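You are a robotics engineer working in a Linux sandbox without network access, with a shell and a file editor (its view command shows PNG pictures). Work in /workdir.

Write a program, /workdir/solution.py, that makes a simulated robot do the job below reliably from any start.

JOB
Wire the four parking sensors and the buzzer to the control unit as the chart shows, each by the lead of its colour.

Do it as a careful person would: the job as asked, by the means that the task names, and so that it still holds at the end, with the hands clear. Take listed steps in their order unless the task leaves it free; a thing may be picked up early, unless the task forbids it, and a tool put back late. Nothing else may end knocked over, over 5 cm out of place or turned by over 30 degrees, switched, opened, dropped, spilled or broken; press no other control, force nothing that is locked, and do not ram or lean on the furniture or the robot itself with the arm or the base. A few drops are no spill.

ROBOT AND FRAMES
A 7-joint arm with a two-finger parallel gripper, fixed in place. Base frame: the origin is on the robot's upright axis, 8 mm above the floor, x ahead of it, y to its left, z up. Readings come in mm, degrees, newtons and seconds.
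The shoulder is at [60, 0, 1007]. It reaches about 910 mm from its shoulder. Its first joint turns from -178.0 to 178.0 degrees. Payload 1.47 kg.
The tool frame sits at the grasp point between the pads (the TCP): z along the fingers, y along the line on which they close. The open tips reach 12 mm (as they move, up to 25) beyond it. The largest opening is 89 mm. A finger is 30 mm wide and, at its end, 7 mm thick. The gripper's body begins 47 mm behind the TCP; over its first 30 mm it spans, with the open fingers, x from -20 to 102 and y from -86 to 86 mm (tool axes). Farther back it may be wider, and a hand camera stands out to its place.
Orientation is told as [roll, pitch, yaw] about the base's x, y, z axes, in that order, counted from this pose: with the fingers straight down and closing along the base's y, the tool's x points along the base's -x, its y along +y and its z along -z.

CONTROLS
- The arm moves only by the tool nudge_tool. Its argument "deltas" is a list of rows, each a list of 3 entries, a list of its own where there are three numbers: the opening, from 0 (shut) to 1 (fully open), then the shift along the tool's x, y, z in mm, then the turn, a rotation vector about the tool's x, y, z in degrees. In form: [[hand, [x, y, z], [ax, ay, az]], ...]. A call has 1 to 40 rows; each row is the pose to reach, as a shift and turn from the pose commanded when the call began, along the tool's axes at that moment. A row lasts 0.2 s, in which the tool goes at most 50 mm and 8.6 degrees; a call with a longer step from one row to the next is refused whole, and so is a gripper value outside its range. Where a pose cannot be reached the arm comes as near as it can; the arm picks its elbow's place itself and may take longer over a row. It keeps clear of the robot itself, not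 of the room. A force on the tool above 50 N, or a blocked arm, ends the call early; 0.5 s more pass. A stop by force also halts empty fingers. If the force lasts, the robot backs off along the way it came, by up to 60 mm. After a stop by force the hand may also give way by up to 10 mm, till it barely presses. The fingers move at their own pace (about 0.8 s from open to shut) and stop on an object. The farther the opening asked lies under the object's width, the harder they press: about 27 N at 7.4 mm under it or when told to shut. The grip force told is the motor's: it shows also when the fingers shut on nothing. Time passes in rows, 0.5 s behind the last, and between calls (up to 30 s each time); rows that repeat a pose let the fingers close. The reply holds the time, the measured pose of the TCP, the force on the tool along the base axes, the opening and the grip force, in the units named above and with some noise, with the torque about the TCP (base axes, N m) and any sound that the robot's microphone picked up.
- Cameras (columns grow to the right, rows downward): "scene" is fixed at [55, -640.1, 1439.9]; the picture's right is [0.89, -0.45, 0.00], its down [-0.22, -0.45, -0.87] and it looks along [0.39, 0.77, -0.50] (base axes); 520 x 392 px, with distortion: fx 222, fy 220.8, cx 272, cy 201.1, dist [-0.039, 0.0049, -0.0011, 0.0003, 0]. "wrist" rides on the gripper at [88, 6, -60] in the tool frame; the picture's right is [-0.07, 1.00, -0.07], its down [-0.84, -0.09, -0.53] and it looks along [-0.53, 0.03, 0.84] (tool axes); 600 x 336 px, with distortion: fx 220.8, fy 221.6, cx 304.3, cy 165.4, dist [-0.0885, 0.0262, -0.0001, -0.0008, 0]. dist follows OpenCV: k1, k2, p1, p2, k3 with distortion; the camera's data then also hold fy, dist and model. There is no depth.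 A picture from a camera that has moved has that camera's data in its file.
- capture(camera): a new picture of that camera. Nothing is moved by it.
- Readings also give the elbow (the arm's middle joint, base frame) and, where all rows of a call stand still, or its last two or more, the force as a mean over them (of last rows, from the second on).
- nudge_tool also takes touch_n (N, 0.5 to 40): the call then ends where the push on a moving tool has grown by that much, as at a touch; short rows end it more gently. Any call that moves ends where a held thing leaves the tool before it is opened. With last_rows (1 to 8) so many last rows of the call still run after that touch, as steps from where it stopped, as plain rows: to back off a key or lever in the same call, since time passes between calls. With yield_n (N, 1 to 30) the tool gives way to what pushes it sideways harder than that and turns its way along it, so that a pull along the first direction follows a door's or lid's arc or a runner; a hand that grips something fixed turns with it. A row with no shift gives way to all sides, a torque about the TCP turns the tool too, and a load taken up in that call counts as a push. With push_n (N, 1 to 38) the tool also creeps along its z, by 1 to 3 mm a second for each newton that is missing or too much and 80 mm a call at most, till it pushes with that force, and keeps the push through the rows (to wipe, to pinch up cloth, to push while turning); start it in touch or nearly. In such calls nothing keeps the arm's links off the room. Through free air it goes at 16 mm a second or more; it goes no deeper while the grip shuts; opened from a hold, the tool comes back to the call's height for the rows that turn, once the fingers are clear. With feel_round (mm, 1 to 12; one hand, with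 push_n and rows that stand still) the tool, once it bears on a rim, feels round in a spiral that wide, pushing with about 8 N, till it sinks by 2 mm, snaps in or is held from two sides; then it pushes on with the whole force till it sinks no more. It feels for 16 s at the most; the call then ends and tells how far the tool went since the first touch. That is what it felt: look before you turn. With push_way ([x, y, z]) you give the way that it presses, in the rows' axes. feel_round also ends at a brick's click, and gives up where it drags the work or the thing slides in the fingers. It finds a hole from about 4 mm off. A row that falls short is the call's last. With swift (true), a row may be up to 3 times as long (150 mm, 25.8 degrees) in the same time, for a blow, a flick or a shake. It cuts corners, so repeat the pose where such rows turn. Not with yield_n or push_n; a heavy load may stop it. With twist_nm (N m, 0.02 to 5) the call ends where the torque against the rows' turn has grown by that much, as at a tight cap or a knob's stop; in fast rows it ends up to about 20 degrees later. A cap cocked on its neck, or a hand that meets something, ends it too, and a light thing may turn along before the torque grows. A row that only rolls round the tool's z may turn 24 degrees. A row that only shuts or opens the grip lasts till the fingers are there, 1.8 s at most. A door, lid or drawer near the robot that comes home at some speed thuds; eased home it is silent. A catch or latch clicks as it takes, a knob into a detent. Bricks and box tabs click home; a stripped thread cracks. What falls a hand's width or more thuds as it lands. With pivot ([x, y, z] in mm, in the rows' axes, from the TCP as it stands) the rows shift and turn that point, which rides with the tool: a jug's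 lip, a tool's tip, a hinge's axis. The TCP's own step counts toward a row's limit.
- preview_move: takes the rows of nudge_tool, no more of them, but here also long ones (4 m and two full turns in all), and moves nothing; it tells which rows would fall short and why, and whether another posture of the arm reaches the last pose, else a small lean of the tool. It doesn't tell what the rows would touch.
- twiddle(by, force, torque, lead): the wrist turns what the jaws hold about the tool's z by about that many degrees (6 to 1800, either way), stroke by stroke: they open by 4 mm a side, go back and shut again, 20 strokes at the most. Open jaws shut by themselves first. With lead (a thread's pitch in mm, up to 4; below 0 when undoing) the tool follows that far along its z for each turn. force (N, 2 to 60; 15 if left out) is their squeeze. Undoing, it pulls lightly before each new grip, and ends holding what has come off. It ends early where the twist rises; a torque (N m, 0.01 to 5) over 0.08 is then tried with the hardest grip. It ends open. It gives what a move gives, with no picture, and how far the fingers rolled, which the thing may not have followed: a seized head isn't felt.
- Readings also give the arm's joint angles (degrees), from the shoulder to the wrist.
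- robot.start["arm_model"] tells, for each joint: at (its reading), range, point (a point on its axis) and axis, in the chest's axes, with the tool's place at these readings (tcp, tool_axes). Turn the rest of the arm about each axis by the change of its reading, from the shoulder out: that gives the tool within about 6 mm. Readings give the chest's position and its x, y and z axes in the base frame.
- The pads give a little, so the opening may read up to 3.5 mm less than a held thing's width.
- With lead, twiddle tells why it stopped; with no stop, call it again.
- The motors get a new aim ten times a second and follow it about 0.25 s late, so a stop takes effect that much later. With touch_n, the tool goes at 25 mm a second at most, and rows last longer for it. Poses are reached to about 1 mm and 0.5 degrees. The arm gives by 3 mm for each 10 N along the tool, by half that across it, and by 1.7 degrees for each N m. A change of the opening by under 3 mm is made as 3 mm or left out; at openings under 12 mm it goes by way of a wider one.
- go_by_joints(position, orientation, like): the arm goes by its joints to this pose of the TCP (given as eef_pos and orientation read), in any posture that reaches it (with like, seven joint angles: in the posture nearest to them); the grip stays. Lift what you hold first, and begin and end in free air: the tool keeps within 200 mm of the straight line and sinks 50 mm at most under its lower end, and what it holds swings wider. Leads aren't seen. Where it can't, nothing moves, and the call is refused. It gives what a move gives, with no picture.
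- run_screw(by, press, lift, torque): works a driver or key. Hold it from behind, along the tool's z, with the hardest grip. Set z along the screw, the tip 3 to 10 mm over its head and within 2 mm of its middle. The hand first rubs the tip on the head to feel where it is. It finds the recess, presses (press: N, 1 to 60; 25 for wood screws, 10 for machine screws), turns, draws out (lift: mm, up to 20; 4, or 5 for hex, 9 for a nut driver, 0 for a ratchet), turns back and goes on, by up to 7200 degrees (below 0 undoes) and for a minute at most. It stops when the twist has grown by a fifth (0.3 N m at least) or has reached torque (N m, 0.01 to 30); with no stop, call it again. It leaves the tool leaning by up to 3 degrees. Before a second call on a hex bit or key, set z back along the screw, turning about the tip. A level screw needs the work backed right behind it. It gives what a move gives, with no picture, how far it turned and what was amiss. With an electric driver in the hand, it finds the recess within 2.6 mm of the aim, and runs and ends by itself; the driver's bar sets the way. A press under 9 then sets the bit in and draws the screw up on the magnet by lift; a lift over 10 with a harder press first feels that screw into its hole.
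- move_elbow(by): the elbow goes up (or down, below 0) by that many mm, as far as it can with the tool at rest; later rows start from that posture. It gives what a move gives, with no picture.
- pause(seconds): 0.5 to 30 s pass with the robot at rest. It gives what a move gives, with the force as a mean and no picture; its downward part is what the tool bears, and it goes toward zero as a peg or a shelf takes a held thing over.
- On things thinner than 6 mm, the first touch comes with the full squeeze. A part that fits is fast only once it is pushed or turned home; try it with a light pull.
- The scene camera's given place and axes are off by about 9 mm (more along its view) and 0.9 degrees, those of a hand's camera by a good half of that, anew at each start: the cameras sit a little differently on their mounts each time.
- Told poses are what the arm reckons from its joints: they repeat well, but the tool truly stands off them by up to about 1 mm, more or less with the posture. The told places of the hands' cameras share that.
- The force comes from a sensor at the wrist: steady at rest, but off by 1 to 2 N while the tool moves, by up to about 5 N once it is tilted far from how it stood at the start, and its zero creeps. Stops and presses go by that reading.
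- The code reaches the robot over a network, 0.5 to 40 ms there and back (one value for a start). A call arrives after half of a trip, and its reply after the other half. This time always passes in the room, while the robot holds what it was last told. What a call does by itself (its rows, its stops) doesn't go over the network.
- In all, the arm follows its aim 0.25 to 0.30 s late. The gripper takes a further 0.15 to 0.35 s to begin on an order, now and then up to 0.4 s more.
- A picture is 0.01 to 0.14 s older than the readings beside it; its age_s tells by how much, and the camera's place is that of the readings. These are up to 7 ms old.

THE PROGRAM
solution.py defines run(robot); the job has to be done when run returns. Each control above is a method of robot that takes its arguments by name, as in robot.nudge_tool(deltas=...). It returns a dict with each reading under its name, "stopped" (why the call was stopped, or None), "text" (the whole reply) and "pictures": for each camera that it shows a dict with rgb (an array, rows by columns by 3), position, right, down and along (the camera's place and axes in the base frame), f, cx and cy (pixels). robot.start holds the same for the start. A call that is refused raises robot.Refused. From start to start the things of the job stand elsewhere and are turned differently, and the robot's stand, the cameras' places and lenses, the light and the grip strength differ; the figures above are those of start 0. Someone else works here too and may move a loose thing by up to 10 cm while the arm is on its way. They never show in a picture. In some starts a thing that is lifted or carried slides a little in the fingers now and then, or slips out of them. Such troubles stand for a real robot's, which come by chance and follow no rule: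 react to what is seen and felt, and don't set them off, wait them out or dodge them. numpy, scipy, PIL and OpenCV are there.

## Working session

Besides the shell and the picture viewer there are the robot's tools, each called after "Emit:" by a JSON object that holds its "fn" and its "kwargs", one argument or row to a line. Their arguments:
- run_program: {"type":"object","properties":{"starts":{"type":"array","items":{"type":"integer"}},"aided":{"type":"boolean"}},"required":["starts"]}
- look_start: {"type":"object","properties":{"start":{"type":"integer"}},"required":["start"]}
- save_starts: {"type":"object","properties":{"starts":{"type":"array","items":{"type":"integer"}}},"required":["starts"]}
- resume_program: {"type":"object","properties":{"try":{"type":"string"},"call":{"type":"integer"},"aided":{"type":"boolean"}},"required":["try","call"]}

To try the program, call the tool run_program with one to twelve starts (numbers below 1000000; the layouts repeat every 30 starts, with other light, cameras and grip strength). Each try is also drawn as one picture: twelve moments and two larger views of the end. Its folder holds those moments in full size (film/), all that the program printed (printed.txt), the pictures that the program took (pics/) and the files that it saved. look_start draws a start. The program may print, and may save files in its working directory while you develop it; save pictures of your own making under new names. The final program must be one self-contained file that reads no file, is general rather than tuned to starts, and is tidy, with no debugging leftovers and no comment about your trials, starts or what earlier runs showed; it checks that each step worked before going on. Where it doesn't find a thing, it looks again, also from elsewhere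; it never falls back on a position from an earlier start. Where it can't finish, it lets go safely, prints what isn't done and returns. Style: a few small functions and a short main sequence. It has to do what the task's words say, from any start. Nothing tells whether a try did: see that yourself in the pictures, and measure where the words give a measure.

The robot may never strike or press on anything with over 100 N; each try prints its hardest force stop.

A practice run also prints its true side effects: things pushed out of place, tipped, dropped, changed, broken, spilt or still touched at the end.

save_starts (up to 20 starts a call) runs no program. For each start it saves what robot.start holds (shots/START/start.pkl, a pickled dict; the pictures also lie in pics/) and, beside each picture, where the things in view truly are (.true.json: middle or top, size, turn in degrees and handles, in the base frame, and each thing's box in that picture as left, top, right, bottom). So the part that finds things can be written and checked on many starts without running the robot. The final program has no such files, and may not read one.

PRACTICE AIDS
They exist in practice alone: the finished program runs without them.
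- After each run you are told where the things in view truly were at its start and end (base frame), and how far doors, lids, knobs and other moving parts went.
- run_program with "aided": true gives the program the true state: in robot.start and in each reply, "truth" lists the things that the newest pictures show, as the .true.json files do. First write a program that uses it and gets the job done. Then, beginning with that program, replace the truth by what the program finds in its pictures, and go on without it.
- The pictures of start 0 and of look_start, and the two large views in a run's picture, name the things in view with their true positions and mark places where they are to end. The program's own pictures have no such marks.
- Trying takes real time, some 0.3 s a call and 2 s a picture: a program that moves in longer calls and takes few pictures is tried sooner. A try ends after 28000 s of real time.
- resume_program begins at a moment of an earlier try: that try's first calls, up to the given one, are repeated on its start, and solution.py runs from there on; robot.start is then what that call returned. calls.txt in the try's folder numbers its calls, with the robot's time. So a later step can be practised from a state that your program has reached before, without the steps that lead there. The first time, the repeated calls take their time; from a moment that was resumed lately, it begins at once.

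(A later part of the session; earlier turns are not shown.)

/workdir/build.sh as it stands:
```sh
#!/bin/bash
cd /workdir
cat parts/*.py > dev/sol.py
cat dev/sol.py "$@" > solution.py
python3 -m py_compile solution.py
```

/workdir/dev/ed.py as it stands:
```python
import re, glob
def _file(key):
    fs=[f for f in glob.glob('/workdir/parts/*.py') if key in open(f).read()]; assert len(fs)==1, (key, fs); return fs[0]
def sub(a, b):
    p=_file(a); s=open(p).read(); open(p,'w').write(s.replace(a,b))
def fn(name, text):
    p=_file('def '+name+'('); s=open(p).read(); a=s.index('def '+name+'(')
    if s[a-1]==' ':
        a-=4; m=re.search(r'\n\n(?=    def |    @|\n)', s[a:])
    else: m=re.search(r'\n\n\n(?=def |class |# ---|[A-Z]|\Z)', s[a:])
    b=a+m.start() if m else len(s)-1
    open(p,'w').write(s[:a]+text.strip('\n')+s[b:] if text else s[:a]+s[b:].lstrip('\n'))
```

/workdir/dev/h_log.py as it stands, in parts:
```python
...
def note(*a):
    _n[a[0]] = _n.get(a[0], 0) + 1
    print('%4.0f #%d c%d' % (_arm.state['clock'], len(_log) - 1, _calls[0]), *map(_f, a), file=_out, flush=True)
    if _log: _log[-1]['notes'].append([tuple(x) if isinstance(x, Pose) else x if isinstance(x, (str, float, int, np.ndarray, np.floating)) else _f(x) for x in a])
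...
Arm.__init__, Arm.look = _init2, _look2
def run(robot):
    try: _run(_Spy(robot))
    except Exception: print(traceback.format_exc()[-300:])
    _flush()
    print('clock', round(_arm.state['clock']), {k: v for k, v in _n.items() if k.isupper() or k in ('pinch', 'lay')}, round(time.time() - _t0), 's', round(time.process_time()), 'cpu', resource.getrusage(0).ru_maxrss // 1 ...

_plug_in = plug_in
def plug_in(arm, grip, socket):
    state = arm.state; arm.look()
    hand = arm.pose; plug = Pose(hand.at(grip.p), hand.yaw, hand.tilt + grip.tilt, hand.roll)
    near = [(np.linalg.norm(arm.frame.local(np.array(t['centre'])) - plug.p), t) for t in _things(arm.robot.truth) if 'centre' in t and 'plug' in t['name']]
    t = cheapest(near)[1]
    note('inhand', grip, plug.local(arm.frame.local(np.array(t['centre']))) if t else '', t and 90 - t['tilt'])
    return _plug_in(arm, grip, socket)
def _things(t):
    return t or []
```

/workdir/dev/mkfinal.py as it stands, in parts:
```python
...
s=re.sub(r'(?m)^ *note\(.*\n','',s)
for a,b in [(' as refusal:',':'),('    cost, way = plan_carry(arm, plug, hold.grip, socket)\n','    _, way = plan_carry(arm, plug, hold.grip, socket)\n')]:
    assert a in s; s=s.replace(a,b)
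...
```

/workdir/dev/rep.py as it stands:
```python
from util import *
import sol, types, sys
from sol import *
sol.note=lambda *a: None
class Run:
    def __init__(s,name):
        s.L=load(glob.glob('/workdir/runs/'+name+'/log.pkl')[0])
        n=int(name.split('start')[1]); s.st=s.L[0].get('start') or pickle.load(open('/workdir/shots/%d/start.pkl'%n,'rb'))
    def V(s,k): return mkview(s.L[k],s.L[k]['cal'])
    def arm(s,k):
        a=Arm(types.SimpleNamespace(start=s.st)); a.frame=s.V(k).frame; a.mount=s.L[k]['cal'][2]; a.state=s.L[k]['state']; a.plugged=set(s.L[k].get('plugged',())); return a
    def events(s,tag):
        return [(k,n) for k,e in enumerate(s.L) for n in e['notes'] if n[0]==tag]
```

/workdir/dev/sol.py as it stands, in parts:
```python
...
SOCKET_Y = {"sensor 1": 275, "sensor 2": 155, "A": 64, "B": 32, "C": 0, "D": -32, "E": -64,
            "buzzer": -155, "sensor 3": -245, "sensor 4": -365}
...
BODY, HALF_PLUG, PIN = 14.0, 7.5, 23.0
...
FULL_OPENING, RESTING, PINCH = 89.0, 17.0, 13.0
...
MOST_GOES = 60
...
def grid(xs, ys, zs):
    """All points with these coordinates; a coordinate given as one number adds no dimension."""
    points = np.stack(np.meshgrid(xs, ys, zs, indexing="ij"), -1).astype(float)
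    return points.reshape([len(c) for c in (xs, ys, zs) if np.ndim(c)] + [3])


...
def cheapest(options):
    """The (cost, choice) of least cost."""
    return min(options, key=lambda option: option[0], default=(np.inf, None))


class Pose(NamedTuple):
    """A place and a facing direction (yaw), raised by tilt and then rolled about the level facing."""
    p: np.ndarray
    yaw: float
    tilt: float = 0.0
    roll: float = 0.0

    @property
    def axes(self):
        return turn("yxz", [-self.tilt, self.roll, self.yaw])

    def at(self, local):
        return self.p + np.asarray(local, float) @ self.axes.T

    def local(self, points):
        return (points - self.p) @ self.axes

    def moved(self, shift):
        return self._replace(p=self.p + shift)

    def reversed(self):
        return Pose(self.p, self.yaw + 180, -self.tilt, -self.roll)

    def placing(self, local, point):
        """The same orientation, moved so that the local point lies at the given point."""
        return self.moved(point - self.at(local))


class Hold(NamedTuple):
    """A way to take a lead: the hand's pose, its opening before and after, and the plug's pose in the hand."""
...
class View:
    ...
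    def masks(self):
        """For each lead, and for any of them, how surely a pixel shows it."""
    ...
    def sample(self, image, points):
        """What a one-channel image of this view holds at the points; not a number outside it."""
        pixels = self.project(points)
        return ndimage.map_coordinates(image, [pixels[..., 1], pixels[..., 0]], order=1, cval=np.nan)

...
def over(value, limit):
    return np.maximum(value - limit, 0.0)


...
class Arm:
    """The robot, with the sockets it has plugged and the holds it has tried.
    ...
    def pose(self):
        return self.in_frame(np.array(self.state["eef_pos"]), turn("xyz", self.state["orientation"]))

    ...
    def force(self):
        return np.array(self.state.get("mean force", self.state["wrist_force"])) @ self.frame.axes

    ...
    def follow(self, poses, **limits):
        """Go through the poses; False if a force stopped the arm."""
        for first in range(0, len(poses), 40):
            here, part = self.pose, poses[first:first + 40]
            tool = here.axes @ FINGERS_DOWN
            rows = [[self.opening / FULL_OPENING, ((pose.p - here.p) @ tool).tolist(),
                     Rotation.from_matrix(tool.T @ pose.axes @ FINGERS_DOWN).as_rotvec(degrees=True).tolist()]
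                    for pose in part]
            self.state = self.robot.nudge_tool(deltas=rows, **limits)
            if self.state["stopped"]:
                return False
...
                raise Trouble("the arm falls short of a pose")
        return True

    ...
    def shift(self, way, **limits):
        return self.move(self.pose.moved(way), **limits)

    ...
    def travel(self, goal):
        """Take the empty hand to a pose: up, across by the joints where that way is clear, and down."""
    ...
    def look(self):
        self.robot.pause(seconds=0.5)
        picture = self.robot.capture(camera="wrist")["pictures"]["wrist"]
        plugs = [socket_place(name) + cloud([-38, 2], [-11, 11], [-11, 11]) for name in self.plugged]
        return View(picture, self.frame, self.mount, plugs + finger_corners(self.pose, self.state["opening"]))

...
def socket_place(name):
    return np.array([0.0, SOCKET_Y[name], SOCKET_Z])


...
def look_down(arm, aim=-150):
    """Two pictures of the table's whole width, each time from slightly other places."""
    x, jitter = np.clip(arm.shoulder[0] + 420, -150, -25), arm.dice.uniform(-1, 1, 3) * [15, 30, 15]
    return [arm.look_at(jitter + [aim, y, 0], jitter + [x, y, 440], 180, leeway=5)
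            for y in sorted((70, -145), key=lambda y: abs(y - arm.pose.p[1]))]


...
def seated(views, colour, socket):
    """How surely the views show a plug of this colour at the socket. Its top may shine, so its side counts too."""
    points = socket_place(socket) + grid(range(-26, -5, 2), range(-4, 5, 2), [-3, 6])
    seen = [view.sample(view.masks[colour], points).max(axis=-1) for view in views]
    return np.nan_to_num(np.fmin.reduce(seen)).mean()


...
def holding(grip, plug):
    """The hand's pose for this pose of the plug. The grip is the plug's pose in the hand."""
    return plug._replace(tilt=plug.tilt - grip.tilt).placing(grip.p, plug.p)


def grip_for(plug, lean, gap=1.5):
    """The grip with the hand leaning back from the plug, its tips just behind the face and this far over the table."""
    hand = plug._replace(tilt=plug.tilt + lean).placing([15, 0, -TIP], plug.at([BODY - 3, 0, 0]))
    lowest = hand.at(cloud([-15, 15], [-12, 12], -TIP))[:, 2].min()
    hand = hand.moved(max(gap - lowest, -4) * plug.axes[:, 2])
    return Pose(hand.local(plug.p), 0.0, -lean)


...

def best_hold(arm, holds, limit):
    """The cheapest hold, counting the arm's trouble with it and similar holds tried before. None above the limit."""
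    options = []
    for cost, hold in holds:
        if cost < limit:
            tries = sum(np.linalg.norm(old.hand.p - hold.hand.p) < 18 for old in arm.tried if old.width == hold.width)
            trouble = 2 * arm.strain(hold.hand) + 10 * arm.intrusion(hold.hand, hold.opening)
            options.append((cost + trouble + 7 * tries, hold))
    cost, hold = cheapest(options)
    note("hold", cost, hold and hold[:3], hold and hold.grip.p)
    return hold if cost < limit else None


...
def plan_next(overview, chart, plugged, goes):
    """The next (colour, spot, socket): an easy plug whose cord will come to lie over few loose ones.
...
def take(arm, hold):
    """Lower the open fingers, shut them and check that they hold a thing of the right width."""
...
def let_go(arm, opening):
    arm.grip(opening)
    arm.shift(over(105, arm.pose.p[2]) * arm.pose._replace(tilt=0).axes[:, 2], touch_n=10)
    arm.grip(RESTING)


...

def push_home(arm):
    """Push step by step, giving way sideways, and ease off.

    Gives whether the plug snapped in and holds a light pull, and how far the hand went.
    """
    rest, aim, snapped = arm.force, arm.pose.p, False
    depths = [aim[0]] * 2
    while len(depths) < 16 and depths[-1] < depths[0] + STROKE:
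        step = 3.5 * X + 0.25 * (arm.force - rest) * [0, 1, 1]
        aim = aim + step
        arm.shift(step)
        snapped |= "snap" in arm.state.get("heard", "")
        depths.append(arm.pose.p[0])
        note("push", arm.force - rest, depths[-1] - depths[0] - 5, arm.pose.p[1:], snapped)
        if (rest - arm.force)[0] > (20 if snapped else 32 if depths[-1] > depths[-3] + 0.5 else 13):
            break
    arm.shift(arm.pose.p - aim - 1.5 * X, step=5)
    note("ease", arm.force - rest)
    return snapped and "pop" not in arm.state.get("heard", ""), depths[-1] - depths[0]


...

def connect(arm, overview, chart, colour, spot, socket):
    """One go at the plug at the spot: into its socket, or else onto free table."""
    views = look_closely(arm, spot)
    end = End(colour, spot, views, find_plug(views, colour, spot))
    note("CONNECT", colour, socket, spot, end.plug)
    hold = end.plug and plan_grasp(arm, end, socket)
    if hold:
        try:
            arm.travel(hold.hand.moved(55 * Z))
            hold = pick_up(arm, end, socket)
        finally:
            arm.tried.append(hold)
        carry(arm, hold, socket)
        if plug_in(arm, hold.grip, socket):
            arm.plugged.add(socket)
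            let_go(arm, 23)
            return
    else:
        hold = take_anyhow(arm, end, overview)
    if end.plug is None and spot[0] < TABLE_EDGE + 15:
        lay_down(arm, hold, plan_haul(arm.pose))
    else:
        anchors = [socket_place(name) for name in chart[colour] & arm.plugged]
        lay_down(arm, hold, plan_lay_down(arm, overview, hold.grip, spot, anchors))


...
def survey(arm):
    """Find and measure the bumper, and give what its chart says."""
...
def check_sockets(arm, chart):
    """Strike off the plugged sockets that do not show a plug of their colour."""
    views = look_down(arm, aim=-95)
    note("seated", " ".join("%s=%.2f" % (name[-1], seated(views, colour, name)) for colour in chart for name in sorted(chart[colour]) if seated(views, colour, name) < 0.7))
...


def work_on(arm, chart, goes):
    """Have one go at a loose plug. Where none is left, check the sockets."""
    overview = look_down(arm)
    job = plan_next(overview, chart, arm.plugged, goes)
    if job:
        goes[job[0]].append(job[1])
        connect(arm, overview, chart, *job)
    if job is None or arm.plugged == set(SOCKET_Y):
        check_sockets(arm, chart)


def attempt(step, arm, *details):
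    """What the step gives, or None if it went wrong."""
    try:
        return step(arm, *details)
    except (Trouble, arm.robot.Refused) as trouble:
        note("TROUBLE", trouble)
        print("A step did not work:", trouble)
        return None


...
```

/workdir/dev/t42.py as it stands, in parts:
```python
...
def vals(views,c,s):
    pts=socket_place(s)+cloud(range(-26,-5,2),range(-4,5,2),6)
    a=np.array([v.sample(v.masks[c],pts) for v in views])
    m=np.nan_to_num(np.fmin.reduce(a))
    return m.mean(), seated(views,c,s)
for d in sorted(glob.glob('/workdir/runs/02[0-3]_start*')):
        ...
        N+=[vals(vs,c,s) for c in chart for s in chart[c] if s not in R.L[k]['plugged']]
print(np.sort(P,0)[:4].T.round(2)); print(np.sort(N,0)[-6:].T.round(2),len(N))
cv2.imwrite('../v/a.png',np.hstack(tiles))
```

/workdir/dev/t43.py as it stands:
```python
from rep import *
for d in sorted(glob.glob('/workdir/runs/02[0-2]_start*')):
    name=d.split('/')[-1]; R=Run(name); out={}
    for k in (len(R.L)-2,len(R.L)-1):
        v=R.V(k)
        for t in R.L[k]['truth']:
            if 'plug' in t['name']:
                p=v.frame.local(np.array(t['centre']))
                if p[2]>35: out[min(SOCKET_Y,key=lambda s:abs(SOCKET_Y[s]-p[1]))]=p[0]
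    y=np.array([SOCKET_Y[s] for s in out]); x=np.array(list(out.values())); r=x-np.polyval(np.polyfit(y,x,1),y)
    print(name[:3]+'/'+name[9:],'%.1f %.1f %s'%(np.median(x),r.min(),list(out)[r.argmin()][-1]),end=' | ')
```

View /workdir/v/a.png

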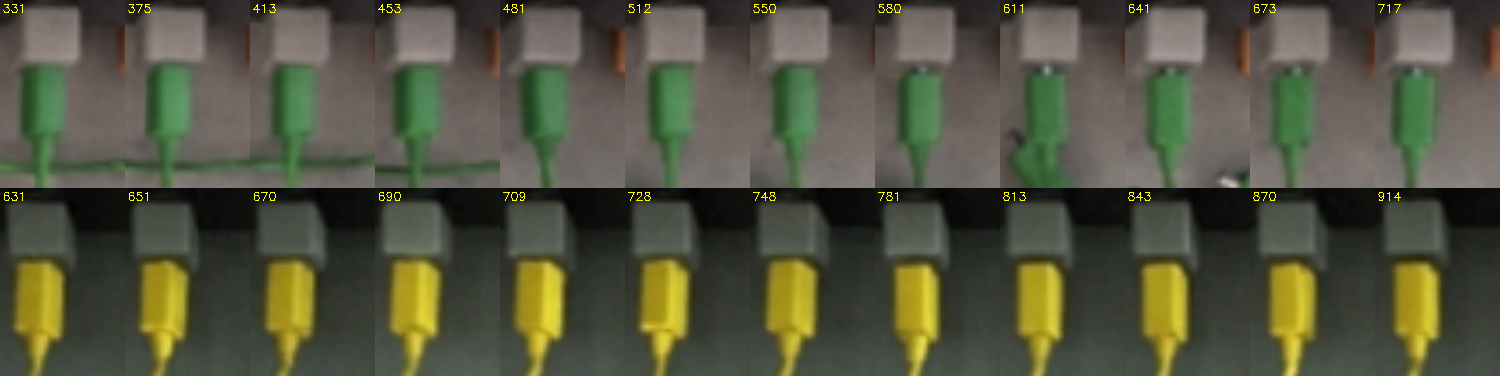

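```bash
cd /workdir/dev; cat > t45.py <<'EOF'
import glob,numpy as np
for f in sorted(glob.glob('/workdir/runs/02[1-3]_start*/log.txt')):
    fs=[];prev=None
    for l in open(f):
        w=l.split()
        if len(w)>4 and w[3]=='push':
            if w[-1]=='True' and prev and prev[-1]=='False': fs.append(-float(prev[4][1:]))
            prev=w
    print('%s:%.0f/%.0f'%(f.split('/')[3][9:],np.median(fs),max(fs)),end=' ')
EOF
python3 t45.py; echo; python3 - <<'EOF'
s=open('t42.py').read()
s=s.replace('return m.mean(), seated(views,c,s)','''return [seated(views,c,s)]+[np.nan_to_num(np.fmin.reduce([v.sample(v.masks[c],socket_place(s)+grid(x,range(-4,5,2),[-3,6])).max(-1) for v in views])).mean() for x in (-5,-3,-1,0,1,2)]''').replace("cv2.imwrite('../v/a.png',np.hstack(tiles))","print(np.percentile(P,[50,95,100],axis=0).T.round(2))").replace("print(np.sort(N,0)[-6:].T.round(2),len(N))","")
open('t46.py','w').write(s)
EOF
python3 -W ignore t46.py
```

```text
10:15/20 11:14/20 12:14/21 13:15/19 14:14/21 16:14/22 23:18/21 5:17/21 17:12/21 19:11/17 20:15/22 21:20/22 22:14/19 24:12/17 25:14/22 27:12/21 28:13/17 29:13/19 60:16/20 62:12/19 64:14/18 66:16/20 69:12/19 72:16/21 73:16/20 75:11/22 84:13/22 
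[[0.72 0.72 0.73 0.74]
 [0.47 0.7  0.72 0.73]
 [0.38 0.6  0.6  0.65]
 [0.22 0.33 0.42 0.52]
 [0.19 0.21 0.34 0.35]
 [0.06 0.08 0.1  0.13]
 [0.   0.01 0.02 0.02]]
[[1.   1.   1.  ]
 [1.   1.   1.  ]
 [0.99 1.   1.  ]
 [0.95 1.   1.  ]
 [0.88 1.   1.  ]
 [0.76 0.97 1.  ]
 [0.62 0.91 1.  ]]
```

```bash
cd /workdir/dev; python3 - <<'EOF'
from ed import *
sub('''def push_home(arm):
    """Push step by step, giving way sideways, and ease off.
''','''def push_home(arm, at_least=13):
    """Push step by step with at least that force, giving way sideways, and ease off.
''')
sub('''        if (rest - arm.force)[0] > (20 if snapped else 32 if depths[-1] > depths[-3] + 0.5 else 13):
''','''        sliding = depths[-1] > depths[-3] + 0.5
        if (rest - arm.force)[0] > max(at_least, 20 if snapped else 32 * sliding):
''')
sub('''def best_hold(arm, holds, limit):''','''def socket_holds(socket):
    """Ways (cost, hold) to take the plug in a socket by its sides, far enough back to push it farther in."""
    for lean, roll in itertools.product((6, 12, 18), (0, -10, 10)):
        grip = grip_for(Pose(HALF_PLUG * Z, 0.0), lean)
        hand = holding(grip, Pose(socket_place(socket) - (BODY + 5) * X, 0.0, 0.0, roll))
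        yield abs(lean - 12) / 8 + abs(roll) / 4, Hold(hand, 24, 2 * HALF_PLUG, grip)


def best_hold(arm, holds, limit):''')
sub('''def connect(arm, overview''','''def press_again(arm, socket):
    """Push the plug in the socket home once more; gives whether it is home now."""
    arm.plugged.remove(socket)
    hold = best_hold(arm, socket_holds(socket), np.inf)
    arm.plugged.add(socket)
    arm.travel(hold.hand.moved(45 * Z))
    try:
        take(arm, hold)
        snapped, stroke = push_home(arm, at_least=24)
        note("again", socket, snapped, stroke)
        return snapped or stroke < 2
    finally:
        let_go(arm, hold.opening)


def connect(arm, overview''')
EOF
cat > h_pull.py <<'EOF'

def _where(arm, socket):
    arm.look()
    ts = [(arm.frame.local(np.array(t['centre'])) - socket_place(socket) + 14 * X, t) for t in _things(arm.robot.truth) if 'plug' in t['name']]
    p, t = min(ts, key=lambda a: np.linalg.norm(a[0]))
    note('where', socket, p, 90 - t['tilt'])
    return np.linalg.norm(p) < 12
def _run(robot):
    arm, goes = Arm(robot), defaultdict(list)
    arm.grip(RESTING); chart = survey(arm)
    while len(arm.plugged) < 3:
        attempt(work_on, arm, chart, goes); attempt(free_hand, arm)
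    for socket in sorted(arm.plugged):
        for d in (0, 1.5, 3, 5, 6.5):
            hold = cheapest(socket_holds(socket))[1]
            arm.travel(hold.hand.moved(45 * Z))
            if d:
                take(arm, hold); x0 = arm.pose.p[0]
                for _ in range(20):
                    if arm.pose.p[0] < x0 - d: break
                    arm.shift(-1.0 * X)
                    note('pull', arm.force[0], arm.pose.p[0] - x0, arm.state.get('heard', ''))
                arm.shift(0.15 * arm.force[0] * X)
                let_go(arm, 23)
            if not _where(arm, socket): break
            for _ in range(3):
                ok = attempt(press_again, arm, socket); _where(arm, socket)
                if ok: break
EOF
cd ..; ./build.sh dev/h_log.py dev/h_pull.py
```

```text
(no output)
```

Emit:
{"fn": "run_program", "kwargs": {
  "starts": [130,133],
  "aided": true
}}

```text
start 130: the program ran to its end; ended at 921 s after 731 calls; force stops 0; side effects: none; picture: runs/025_start130/film.png
truly, at the start (base frame, mm): red lead middle [554.0, -7.0, 748.0]; red plug middle [516.0, -136.0, 751.0], turned -67.0 degrees; red plug middle [556.0, -180.0, 751.0], turned -95.0 degrees; yellow lead middle [606.0, 37.0, 747.0]; yellow plug middle [569.0, -118.0, 751.0], turned -96.0 degrees; yellow plug middle [610.0, -124.0, 751.0], turned 85.0 degrees; green lead middle [568.0, -382.0, 746.0]; green plug middle [551.0, -226.0, 751.0], turned 50.0 degrees; green plug middle [608.0, -226.0, 751.0], turned -161.0 degrees; blue lead middle [499.0, -440.0, 747.0]; blue plug middle [398.0, -321.0, 751.0], turned -25.0 degrees; blue plug middle [513.0, -267.0, 751.0], turned -55.0 degrees; white lead middle [461.0, -70.0, 746.0]; white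 plug middle [354.0, -194.0, 751.0], turned -95.0 degrees; white plug middle [409.0, -207.0, 751.0], turned -48.0 degrees
truly, at the end (base frame, mm): red lead middle [561.0, 63.0, 754.0]; red plug middle [517.0, -106.0, 751.0], turned -11.0 degrees; yellow lead middle [606.0, 48.0, 746.0]; yellow plug middle [638.0, -78.0, 751.0], turned -49.0 degrees; yellow plug middle [610.0, -123.0, 751.0], turned 74.0 degrees; green lead middle [568.0, -382.0, 746.0]; green plug middle [550.0, -226.0, 751.0], turned 62.0 degrees; green plug middle [608.0, -226.0, 751.0], turned -162.0 degrees; blue lead middle [448.0, -578.0, 753.0]; blue plug middle [422.0, -403.0, 751.0], turned -97.0 degrees; blue plug middle [627.0, -536.0, 789.0], turned -97.0 degrees; white lead middle [461.0, -70.0, 746.0]; white plug middle [354.0, -194.0, 751.0], turned -97.0 degrees; white plug middle [409.0, -207.0, 751.0], turned -58.0 degrees
A step did not work: stopped in row 3: the held thing left the tool; the commanded pose is now the measured one
A step did not work: stopped in row 3: the held thing left the tool; the commanded pose is now the measured one
^^^^^^^^^^
  File "solution.py", line 343, in move
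    return self.follow(poses + poses[-1:], **limits)
           ~~~~~~~~~~~^^^^^^^^^^^^^^^^^^^^^^^^^^^^^^
  File "solution.py", line 337, in follow
    raise Trouble("the arm falls short of a pose")
<run_path>.Trouble: the arm falls short of a pose

clock 921 {'CONNECT': 3, 'TROUBLE': 2, 'HEARD': 2} 790 s 18 cpu 217 MB

start 133: the program ran to its end; ended at 993 s after 769 calls; force stops 0; side effects: none; picture: runs/025_start133/film.png
truly, at the start (base frame, mm): red lead middle [525.0, -389.0, 745.0]; red plug middle [378.0, -319.0, 749.0], turned 167.0 degrees; red plug middle [372.0, -360.0, 749.0], turned 168.0 degrees; yellow lead middle [443.0, -368.0, 744.0]; yellow plug middle [297.0, -431.0, 748.0], turned -78.0 degrees; yellow plug middle [318.0, -467.0, 748.0], turned -154.0 degrees; green lead middle [-33.0, -460.0, 744.0]; green plug middle [134.0, -451.0, 748.0], turned -157.0 degrees; green plug middle [104.0, -485.0, 748.0], turned -119.0 degrees; blue lead middle [24.0, -271.0, 744.0]; blue plug middle [214.0, -275.0, 748.0], turned 18.0 degrees; blue plug middle [126.0, -342.0, 748.0], turned -155.0 degrees; white lead middle [414.0, -244.0, 744.0]; white plug middle [271.0, -319.0, 748.0], turned 71.0 degrees; white plug middle [298.0, -351.0, 748.0], turned 36.0 degrees
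truly, at the end (base frame, mm): red lead middle [617.0, -339.0, 745.0]; red plug middle [454.0, -279.0, 749.0], turned 164.0 degrees; red plug middle [574.0, -478.0, 749.0], turned -169.0 degrees; yellow lead middle [471.0, -366.0, 744.0]; yellow plug middle [407.0, -481.0, 749.0], turned -106.0 degrees; yellow plug middle [326.0, -462.0, 748.0], turned 51.0 degrees; green lead middle [-33.0, -460.0, 744.0]; green plug middle [134.0, -451.0, 748.0], turned -163.0 degrees; green plug middle [104.0, -485.0, 748.0], turned -119.0 degrees; blue lead middle [-15.0, -305.0, 744.0]; blue plug middle [199.0, -276.0, 748.0], turned 36.0 degrees; blue plug middle [-66.0, -510.0, 752.0], turned 51.0 degrees; white lead middle [414.0, -244.0, 744.0]; white plug middle [271.0, -319.0, 748.0], turned 71.0 degrees; white plug middle [298.0, -351.0, 748.0], turned 36.0 degrees
A step did not work: the arm falls short of a pose
A step did not work: the arm falls short of a pose
clock 992 {'REFUSED': 2, 'CONNECT': 3, 'TROUBLE': 2, 'HEARD': 3} 792 s 21 cpu 218 MB
```

```bash
cd /workdir; cat > dev/t47.py <<'EOF'
import sys,glob
for f in sorted(glob.glob('/workdir/runs/%s/log.txt'%sys.argv[1])):
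    on=False; pulls=[]; push=[]; line=''
    for l in open(f):
        w=l.split()
        if w[3]=='where': on=True
        if not on: continue
        if w[3]=='pull': pulls.append((float(w[4]),float(w[5]),''.join(w[6:])))
        elif w[3]=='push': push.append((-float(w[4][1:]),float(w[7])+5))
        elif w[3]=='where':
            if pulls: line+='\npull %.0fN end %.0fN %.1f %s'%(max(pulls)[0],pulls[-1][0],pulls[-1][1],[p[1:] for p in pulls if p[2]] or ''); pulls=[]
            line+=' @'+' '.join(w[-5:])
        elif w[3]=='again': line+=' > %.0fN %s %s'%(push[-1][0],w[-2][0],w[-1]); push=[]
        elif w[3] in('TROUBLE','width'): line+=' '+' '.join(w[3:8])
    print(line)
EOF
python3 dev/t47.py '025_start*'
```

```text
 @1 [0.3 -0.5 -0.7] 0 > 33N F 4.20 @1 [0.3 -0.5 -1.7] -2 > 36N F 9.60 @1 [0.3 -0.5 -1.7] -2 > 33N F 6.80 @1 [0.3 -0.5 -1.7] -2
pull 16N end 16N -1.7  @1 [-0.7 -0.5 0.3] 3 > 32N F 4.39 @1 [0.3 -0.5 -0.7] -2 > 34N F 7.78 @1 [0.3 -0.5 -1.7] -2 > 33N F 7.31 @1 [0.3 -0.5 -1.7] -2
pull 20N end 20N -3.1  @1 [-1.7 -0.6 0.3] 3 > 35N F 9.62 @1 [0.3 -0.5 -1.7] -2 > 35N F 10.20 @1 [0.3 -0.5 -1.7] -2 TROUBLE stopped in row 3: @1 [0.3 -0.5 -1.7] -2
pull 22N end 19N -5.3  @1 [-1.7 -0.6 0.3] 4 > 38N F 9.50 @1 [0.3 -0.5 -1.7] -2 TROUBLE stopped in row 3: @1 [0.3 -0.5 -1.7] -2 > 33N F 6.59 @1 [0.3 -0.5 -1.7] -2
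pull 15N end -0N -12.7 [(-12.67, 'pop')] @1 [10.9 -43.1 -32.7] 30 @2 [0.8 -0.6 -0.7] -1 > 37N F 8.70 @2 [0.8 -0.6 -1.7] -3 > 32N F 7.01 @2 [0.8 -0.6 -1.7] -3 > 33N F 7.58 @2 [0.8 -0.6 -1.7] -2
pull 11N end 11N -2.0  @2 [-1.2 -0.6 -0.7] 0 > 33N F 7.40 @2 [0.8 -0.6 -1.7] -2 > 33N F 7.09 @2 [0.8 -0.6 -1.7] -2 > 33N F 6.88 @2 [0.8 -0.6 -1.7] -2
pull 10N end 10N -3.1  @2 [-2.2 -0.7 -0.7] -1 > 33N F 7.48 @2 [0.8 -0.6 -1.7] -3 > 33N F 6.97 @2 [0.8 -0.6 -1.7] -2 > 33N F 7.62 @2 [0.8 -0.6 -1.7] -2
pull 10N end -1N -10.0 [(-10.0, 'pop')] @2 [-5.9 -61.8 -37.7] 0
 @1 [-0.3 -0.2 -0.6] 1 TROUBLE the arm falls short @1 [-0.3 -0.2 -1.6] -2 TROUBLE the arm falls short @1 [-0.3 -0.2 -1.6] -3 > 24N F 1.11 @1 [-0.3 -0.2 -1.6] -2
pull 14N end 14N -1.5  @1 [-1.3 -0.1 -1.6] -3 > 25N F 2.49 @1 [-0.3 -0.2 -1.6] -3 > 24N F 0.90 @1 [-0.3 -0.2 -1.6] -2
pull 14N end 1N -11.6 [(-11.6, 'pop')] @1 [-4.4 -0.9 -37.6] 0 @2 [0.2 -0.4 -0.6] 0 > 33N F 2.81 @2 [0.2 -0.4 -1.6] -2 > 32N F 2.41 @2 [0.2 -0.4 -1.6] -2 > 27N F 1.01 @2 [0.2 -0.4 -1.6] -2
pull 19N end 17N -2.1  @2 [-1.8 -0.3 -1.6] -2 > 30N F 2.82 @2 [0.2 -0.4 -0.6] -2 > 29N F 0.51 @2 [0.2 -0.4 -1.6] -2
pull 19N end 17N -4.0  @2 [-3.8 -0.1 -1.6] -2 > 31N F 4.81 @2 [0.2 -0.4 -1.6] -2 > 33N F 5.80 @2 [0.2 -0.4 -1.6] -2 > 35N F 9.19 @2 [0.2 -0.4 -1.6] -2
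pull 19N end 14N -5.1  @2 [-10.4 -47.9 -37.6] 2 @4 [0.1 -0.1 -0.6] 0 > 33N F 8.40 @4 [0.1 -0.1 -1.6] -3 > 25N F 1.07 @4 [0.1 -0.1 -1.6] -2
pull 14N end 14N -1.8  @4 [-0.9 -0.1 -1.6] -2 > 27N F 2.51 @4 [0.1 -0.1 -1.6] -2 > 25N F 0.68 @4 [0.1 -0.1 -1.6] -2
pull 13N end 13N -3.3  @4 [-2.9 0.0 -1.6] -1 > 26N F 4.00 @4 [0.1 -0.1 -0.6] -1 > 32N F 3.78 @4 [0.1 -0.1 -1.6] -2 > 32N F 5.46 @4 [0.1 -0.1 -1.6] -3
pull 14N end 1N -10.7 [(-10.69, 'pop')] @4 [-7.0 -1.7 -34.6] 2
```

```bash
cd /workdir/dev; python3 - <<'EOF'
from ed import *
sub('''def push_home(arm, at_least=13):
    """Push step by step with at least that force, giving way sideways, and ease off.
''','''def push_home(arm, snapped=False):
    """Push step by step, giving way sideways, and ease off.
''')
sub('''    rest, aim, snapped = arm.force, arm.pose.p, False
''','''    rest, aim = arm.force, arm.pose.p
''')
sub('max(at_least, 20 if snapped else 32 * sliding):','(20 if snapped else 32 if sliding else 13):')
sub('Gives whether the plug snapped in and holds','Gives whether the plug has snapped in and holds')
sub('''        grip = grip_for(Pose(HALF_PLUG * Z, 0.0), lean)
        hand = holding(grip, Pose(socket_place(socket) - (BODY + 5) * X, 0.0, 0.0, roll))
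''','''        grip = grip_for(Pose(HALF_PLUG * Z, 0.0), lean, gap=-3)
        hand = holding(grip, Pose(socket_place(socket) - (BODY + 3) * X, 0.0, 0.0, roll))
''')
fn('press_again','''
def press_again(arm, socket):
    """Push the plug in the socket home once more, as a tug on its cord may have eased it out."""
    arm.plugged.remove(socket)
    hold = best_hold(arm, socket_holds(socket), np.inf)
    arm.plugged.add(socket)
    arm.travel(hold.hand.moved(45 * Z))
    try:
        take(arm, hold)
        fast, stroke = push_home(arm, snapped=True)
        note("again", socket, fast, stroke)
        return fast
    finally:
        let_go(arm, hold.opening)
''')
sub('''            here, part = self.pose, poses[first:first + 40]
''','''            here, part, spring = self.pose, poses[first:first + 40], np.linalg.norm(self.force) / 200
''')
sub('''            if np.linalg.norm(self.pose.p - part[-1].p) > 25 or np.abs(self.pose.axes - part[-1].axes).max() > 0.11:
''','''            skew = np.abs(self.pose.axes - part[-1].axes).max() - spring
            if np.linalg.norm(self.pose.p - part[-1].p) > 25 or skew > 0.09:
''')
fn('work_on','''
def work_on(arm, chart, goes):
    """Have one go at a loose plug. Where none shows, check the sockets."""
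    overview = look_down(arm)
    job = plan_next(overview, chart, arm.plugged, goes)
    if job:
        goes[job[0]].append(job[1])
        connect(arm, overview, chart, *job)
    else:
        check_sockets(arm, chart)


def finish(arm, chart):
    """Press all plugs home and look them over. Gives the sockets whose plugs could not be pressed."""
    unpressed = [socket for socket in SOCKET_Y if socket in arm.plugged]
    for _ in range(2):
        unpressed = [socket for socket in unpressed if not attempt(press_again, arm, socket)]
    attempt(check_sockets, arm, chart)
    return unpressed
''')
fn('run','''
def run(robot):
    arm, chart, goes = Arm(robot), None, defaultdict(list)
    arm.grip(RESTING)
    for _ in range(4):
        chart = chart or attempt(survey, arm)
    for _ in range(MOST_GOES if chart else 0):
        attempt(work_on, arm, chart, goes)
        attempt(free_hand, arm)
        unpressed = [] if arm.unplugged else finish(arm, chart)
        if unpressed:
            print("Not done: no last press on the plug in", ", ".join(unpressed))
        if not arm.unplugged:
            return
    print("Not done: no lead is plugged into", ", ".join(arm.unplugged))
''')
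sub('    unpressed = [socket for socket in SOCKET_Y if socket in arm.plugged]\n','    unpressed = list(SOCKET_Y)\n')
sub('''    @property
    def shoulder(self):''','''    @property
    def unplugged(self):
        return [socket for socket in SOCKET_Y if socket not in self.plugged]

    @property
    def shoulder(self):''')
s=open('mkfinal.py').read().replace("[(' as refusal:',':'),","[(' as refusal:',':'),('        fast, stroke = push_home(arm, snapped=True)\\n        return fast\\n','        return push_home(arm, snapped=True)[0]\\n'),"); open('mkfinal.py','w').write(s)
EOF
cat > h_quiet.py <<'EOF'

import builtins
def print(*a, **k):
    if not str(a[0]).startswith('A step'): builtins.print(*a, **k)
plug_in = _plug_in
EOF
cd ..; ./build.sh dev/h_log.py dev/h_quiet.py
```

```text
(no output)
```

Emit:
{"fn": "run_program", "kwargs": {
  "starts": [130,133,123,144],
  "aided": true
}}

```text
start 130: the program ran to its end; ended at 1075 s after 660 calls; force stops 0; side effects: none; picture: runs/026_start130/film.png
truly, at the start (base frame, mm): red lead middle [554.0, -7.0, 748.0]; red plug middle [516.0, -136.0, 751.0], turned -67.0 degrees; red plug middle [556.0, -180.0, 751.0], turned -95.0 degrees; yellow lead middle [606.0, 37.0, 747.0]; yellow plug middle [569.0, -118.0, 751.0], turned -96.0 degrees; yellow plug middle [610.0, -124.0, 751.0], turned 85.0 degrees; green lead middle [568.0, -382.0, 746.0]; green plug middle [551.0, -226.0, 751.0], turned 50.0 degrees; green plug middle [608.0, -226.0, 751.0], turned -161.0 degrees; blue lead middle [499.0, -440.0, 747.0]; blue plug middle [398.0, -321.0, 751.0], turned -25.0 degrees; blue plug middle [513.0, -267.0, 751.0], turned -55.0 degrees; white lead middle [461.0, -70.0, 746.0];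 white plug middle [354.0, -194.0, 751.0], turned -95.0 degrees; white plug middle [409.0, -207.0, 751.0], turned -48.0 degrees
truly, at the end (base frame, mm): red lead middle [523.0, 7.0, 762.0]; red plug middle [642.0, -139.0, 787.0], turned 99.0 degrees; red plug middle [651.0, 103.0, 788.0], turned 92.0 degrees; yellow lead middle [572.0, -39.0, 764.0]; yellow plug middle [647.0, -17.0, 788.0], turned 93.0 degrees; yellow plug middle [639.0, -203.0, 789.0], turned -59.0 degrees; green lead middle [568.0, -278.0, 768.0]; green plug middle [632.0, -417.0, 788.0], turned -55.0 degrees; green plug middle [643.0, -108.0, 788.0], turned 42.0 degrees; blue lead middle [498.0, -383.0, 759.0]; blue plug middle [638.0, -236.0, 788.0], turned 2.0 degrees; blue plug middle [627.0, -537.0, 788.0], turned -88.0 degrees; white lead middle [589.0, -244.0, 756.0]; white plug middle [640.0, -171.0, 787.0], turned 86.0 degrees; white plug middle [635.0, -327.0, 788.0], turned 119.0 degrees
clock 1074 {'CONNECT': 13, 'pinch': 3, 'TROUBLE': 1, 'lay': 2} 1114 s 67 cpu 229 MB

start 133: the program ran to its end; ended at 1249 s after 752 calls; force stops 0; side effects: none; picture: runs/026_start133/film.png
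truly, at the start (base frame, mm): red lead middle [525.0, -389.0, 745.0]; red plug middle [378.0, -319.0, 749.0], turned 167.0 degrees; red plug middle [372.0, -360.0, 749.0], turned 168.0 degrees; yellow lead middle [443.0, -368.0, 744.0]; yellow plug middle [297.0, -431.0, 748.0], turned -78.0 degrees; yellow plug middle [318.0, -467.0, 748.0], turned -154.0 degrees; green lead middle [-33.0, -460.0, 744.0]; green plug middle [134.0, -451.0, 748.0], turned -157.0 degrees; green plug middle [104.0, -485.0, 748.0], turned -119.0 degrees; blue lead middle [24.0, -271.0, 744.0]; blue plug middle [214.0, -275.0, 748.0], turned 18.0 degrees; blue plug middle [126.0, -342.0, 748.0], turned -155.0 degrees; white lead middle [414.0, -244.0, 744.0]; white plug middle [271.0, -319.0, 748.0], turned 71.0 degrees; white plug middle [298.0, -351.0, 748.0], turned 36.0 degrees
truly, at the end (base frame, mm): red lead middle [439.0, -347.0, 758.0]; red plug middle [333.0, -495.0, 785.0], turned 121.0 degrees; red plug middle [575.0, -482.0, 786.0], turned 163.0 degrees; yellow lead middle [356.0, -357.0, 756.0]; yellow plug middle [455.0, -489.0, 786.0], turned 134.0 degrees; yellow plug middle [268.0, -499.0, 785.0], turned 38.0 degrees; green lead middle [208.0, -407.0, 761.0]; green plug middle [365.0, -493.0, 786.0], turned 137.0 degrees; green plug middle [56.0, -511.0, 786.0], turned 6.0 degrees; blue lead middle [97.0, -396.0, 760.0]; blue plug middle [237.0, -501.0, 786.0], turned -143.0 degrees; blue plug middle [-64.0, -517.0, 786.0], turned -46.0 degrees; white lead middle [282.0, -424.0, 767.0]; white plug middle [146.0, -506.0, 786.0], turned 11.0 degrees; white plug middle [300.0, -497.0, 785.0], turned 75.0 degrees
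clock 1248 {'REFUSED': 5, 'CONNECT': 15, 'pinch': 5, 'TROUBLE': 3, 'lay': 3} 1315 s 79 cpu 228 MB

start 123: the program ran to its end; ended at 1247 s after 759 calls; force stops 0; side effects: none; picture: runs/026_start123/film.png
truly, at the start (base frame, mm): red lead middle [584.0, 60.0, 736.0]; red plug middle [528.0, -112.0, 739.0], turned 92.0 degrees; red plug middle [581.0, -68.0, 741.0], turned -122.0 degrees; yellow lead middle [619.0, 106.0, 735.0]; yellow plug middle [611.0, -46.0, 739.0], turned -91.0 degrees; yellow plug middle [682.0, -49.0, 739.0], turned 134.0 degrees; green lead middle [644.0, -329.0, 735.0]; green plug middle [627.0, -171.0, 739.0], turned -102.0 degrees; green plug middle [669.0, -170.0, 739.0], turned -164.0 degrees; blue lead middle [570.0, -289.0, 736.0]; blue plug middle [483.0, -137.0, 739.0], turned 34.0 degrees; blue plug middle [531.0, -158.0, 739.0], turned 30.0 degrees; white lead middle [457.0, -9.0, 734.0]; white plug middle [400.0, -179.0, 739.0], turned 62.0 degrees; white plug middle [454.0, -145.0, 739.0], turned -77.0 degrees
truly, at the end (base frame, mm): red lead middle [636.0, 121.0, 755.0]; red plug middle [697.0, -39.0, 776.0], turned 106.0 degrees; red plug middle [722.0, 203.0, 776.0], turned 126.0 degrees; yellow lead middle [637.0, 57.0, 749.0]; yellow plug middle [710.0, 83.0, 776.0], turned 94.0 degrees; yellow plug middle [690.0, -102.0, 775.0], turned 92.0 degrees; green lead middle [614.0, -205.0, 755.0]; green plug middle [668.0, -314.0, 776.0], turned 15.0 degrees; green plug middle [700.0, -6.0, 777.0], turned 84.0 degrees; blue lead middle [594.0, -285.0, 748.0]; blue plug middle [687.0, -134.0, 776.0], turned 80.0 degrees; blue plug middle [655.0, -434.0, 776.0], turned -84.0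 degrees; white lead middle [538.0, -134.0, 744.0]; white plug middle [693.0, -70.0, 776.0], turned 87.0 degrees; white plug middle [677.0, -225.0, 776.0], turned -133.0 degrees
Not done: no last press on the plug in C
clock 1246 {'CONNECT': 16, 'pinch': 6, 'lay': 6, 'TROUBLE': 3} 1275 s 86 cpu 231 MB

start 144: the program ran to its end; ended at 1167 s after 719 calls; force stops 0; side effects: none; picture: runs/026_start144/film.png
truly, at the start (base frame, mm): red lead middle [408.0, 307.0, 753.0]; red plug middle [476.0, 166.0, 756.0], turned -142.0 degrees; red plug middle [550.0, 214.0, 756.0], turned -155.0 degrees; yellow lead middle [340.0, 441.0, 751.0]; yellow plug middle [450.0, 302.0, 756.0], turned 134.0 degrees; yellow plug middle [466.0, 403.0, 756.0], turned -18.0 degrees; green lead middle [727.0, 45.0, 751.0]; green plug middle [618.0, 116.0, 756.0], turned -10.0 degrees; green plug middle [614.0, 169.0, 756.0], turned 24.0 degrees; blue lead middle [508.0, -85.0, 750.0]; blue plug middle [481.0, 75.0, 756.0], turned -17.0 degrees; blue plug middle [539.0, 66.0, 756.0], turned -13.0 degrees; white lead middle [179.0, 328.0, 751.0]; white plug middle [332.0, 198.0, 756.0], turned -159.0 degrees; white plug middle [278.0, 309.0, 756.0], turned -47.0 degrees
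truly, at the end (base frame, mm): red lead middle [353.0, 357.0, 764.0]; red plug middle [359.0, 525.0, 793.0], turned -142.0 degrees; red plug middle [511.0, 335.0, 793.0], turned 133.0 degrees; yellow lead middle [390.0, 307.0, 764.0]; yellow plug middle [551.0, 286.0, 792.0], turned 137.0 degrees; yellow plug middle [434.0, 431.0, 793.0], turned 137.0 degrees; green lead middle [501.0, 165.0, 764.0]; green plug middle [685.0, 120.0, 793.0], turned 63.0 degrees; green plug middle [491.0, 360.0, 793.0], turned 128.0 degrees; blue lead middle [562.0, 58.0, 763.0]; blue plug middle [572.0, 260.0, 792.0], turned 106.0 degrees; blue plug middle [761.0, 27.0, 793.0], turned 8.0 degrees; white lead middle [471.0, 167.0, 774.0]; white plug middle [629.0, 190.0, 793.0], turned -157.0 degrees; white plug middle [531.0, 311.0, 792.0], turned 137.0 degrees
Not done: no last press on the plug in B, C, D
clock 1166 {'CHART': 1, 'CONNECT': 14, 'pinch': 4, 'lay': 4, 'TROUBLE': 6} 1161 s 76 cpu 230 MB
```

```bash
cd /workdir/dev; sed -i "s#'/workdir/runs/02\[0-2\]_start\*'#'/workdir/runs/'+sys.argv[1]#" t43.py; python3 t43.py '026_start*'; echo; for f in ../runs/026_start*/log.txt; do awk '$4=="again"{on=1; printf "%s ", $NF} on&&($4=="TROUBLE"||$4=="width"||$4=="HEARD"){printf "[%s %s %s] ",$4,$5,$6} END{print ""}' $f; done; python3 lg.py '026_start1[23][03]' | cut -c1-150 | grep -E "==|TROUBLE|BLOCKED|!"
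```

```text
026/123 -13.9 -0.5 C | 026/130 -13.6 -0.7 C | 026/133 -13.8 -0.6 A | 026/144 -13.9 -0.5 B | 
0.50 2.09 0.50 0.58 [TROUBLE something is] 0.51 0.51 0.99 0.52 0.40 [TROUBLE something is] 
0.80 0.51 0.91 1.28 0.99 0.90 0.80 0.30 0.61 0.61 
1.10 0.38 0.80 0.40 [TROUBLE something is] 0.79 0.49 0.88 0.59 1.20 0.52 
0.41 0.70 0.67 [TROUBLE something is] [TROUBLE something is] [TROUBLE something is] 0.53 0.34 0.42 0.67 [TROUBLE something is] [TROUBLE something is] [TROUBLE something is] 
== 026_start123
433 #47 yellow D -38 42 <-37 41 -87> | MOVE 12 <-43 42 35 -9 14 -0> 42 28 -0.6 0 -27 | LAY -90 40 | TROUBLE stopped in row 1: the held thing l c266
957 #97 white buzzer -246 -102 <-244 -101 -106 0.9 0> | g 1.6 <12 0> 27 | BLOCKED c662 | BLOCKED c752 | SEATED
== 026_start130
458 #49 yellow D -46 50 <-45 48 -94 0.4 0> | MOVE 11 <-51 47 35 8 14 -0.4> 42 28 -0.6 0 -27 | WIDTH 0 | ! c281
== 026_start133
287 #33 green s3 -36 -194 <-36 -196 7 97 0.3 0> | MOVE 15 <-42 -198 34 19 24 0.3> 42 28 -5 -0 -27 | WIDTH 0 | ! c182
336 #38 green s3 -22 -180 <-21 -182 84 0.7 0> | MOVE 16 <-34 -178 31 -18 24 0.7> 42 28 3 -0 -27 | WIDTH 0 | ! c209
949 #94 white buzzer -206 -84 <-208 -86 9 -103 0.8 0> | g 4 <5 0> 27 | BLOCKED c648 | SEATED
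```

```bash
cd /workdir; ls; ls runs | tail -8; cat parts/80_main.py; cat build.sh
```

```text
__pycache__
build.sh
dev
parts
pics
runs
shots
solution.py
start0
v
024_start143
024_start144
025_start130
025_start133
026_start123
026_start130
026_start133
026_start144
# ---------------------------------------------------------------- the job

def survey(arm):
    """Find and measure the bumper, and give what its chart says."""
    spot_bumper(arm)
    measure_bumper(arm)
    for eye in ([-170, 0, 400], [-130, -70, 380], [-150, 60, 350], [-200, -30, 330]):
        chart = chart_rows(arm.look_at([150, -30, 260], eye))
        if chart:
            return chart
        note("CHART")
    raise Trouble("the chart can't be read")


def check_sockets(arm, chart):
    """Strike off the plugged sockets that do not show a plug of their colour."""
    views = look_down(arm, aim=-95)
    note("seated", " ".join("%s=%.2f" % (name[-1], seated(views, colour, name)) for colour in chart for name in sorted(chart[colour]) if seated(views, colour, name) < 0.7))
    arm.plugged &= {socket for colour in chart for socket in chart[colour] if seated(views, colour, socket) > 0.45}


def work_on(arm, chart, goes):
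    """Have one go at a loose plug. Where none shows, check the sockets."""
    overview = look_down(arm)
    job = plan_next(overview, chart, arm.plugged, goes)
    if job:
        goes[job[0]].append(job[1])
        connect(arm, overview, chart, *job)
    else:
        check_sockets(arm, chart)


def finish(arm, chart):
    """Press all plugs home and look them over. Gives the sockets whose plugs could not be pressed."""
    unpressed = list(SOCKET_Y)
    for _ in range(2):
        unpressed = [socket for socket in unpressed if not attempt(press_again, arm, socket)]
    attempt(check_sockets, arm, chart)
    return unpressed


def attempt(step, arm, *details):
    """What the step gives, or None if it went wrong."""
    try:
        return step(arm, *details)
    except (Trouble, arm.robot.Refused) as trouble:
        note("TROUBLE", trouble)
        print("A step did not work:", trouble)
        return None


def run(robot):
    arm, chart, goes = Arm(robot), None, defaultdict(list)
    arm.grip(RESTING)
    for _ in range(4):
        chart = chart or attempt(survey, arm)
    for _ in range(MOST_GOES if chart else 0):
        attempt(work_on, arm, chart, goes)
        attempt(free_hand, arm)
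        unpressed = [] if arm.unplugged else finish(arm, chart)
        if unpressed:
            print("Not done: no last press on the plug in", ", ".join(unpressed))
        if not arm.unplugged:
            return
    print("Not done: no lead is plugged into", ", ".join(arm.unplugged))
#!/bin/bash
cd /workdir
cat parts/*.py > dev/sol.py
cat dev/sol.py "$@" > solution.py
python3 -m py_compile solution.py
```

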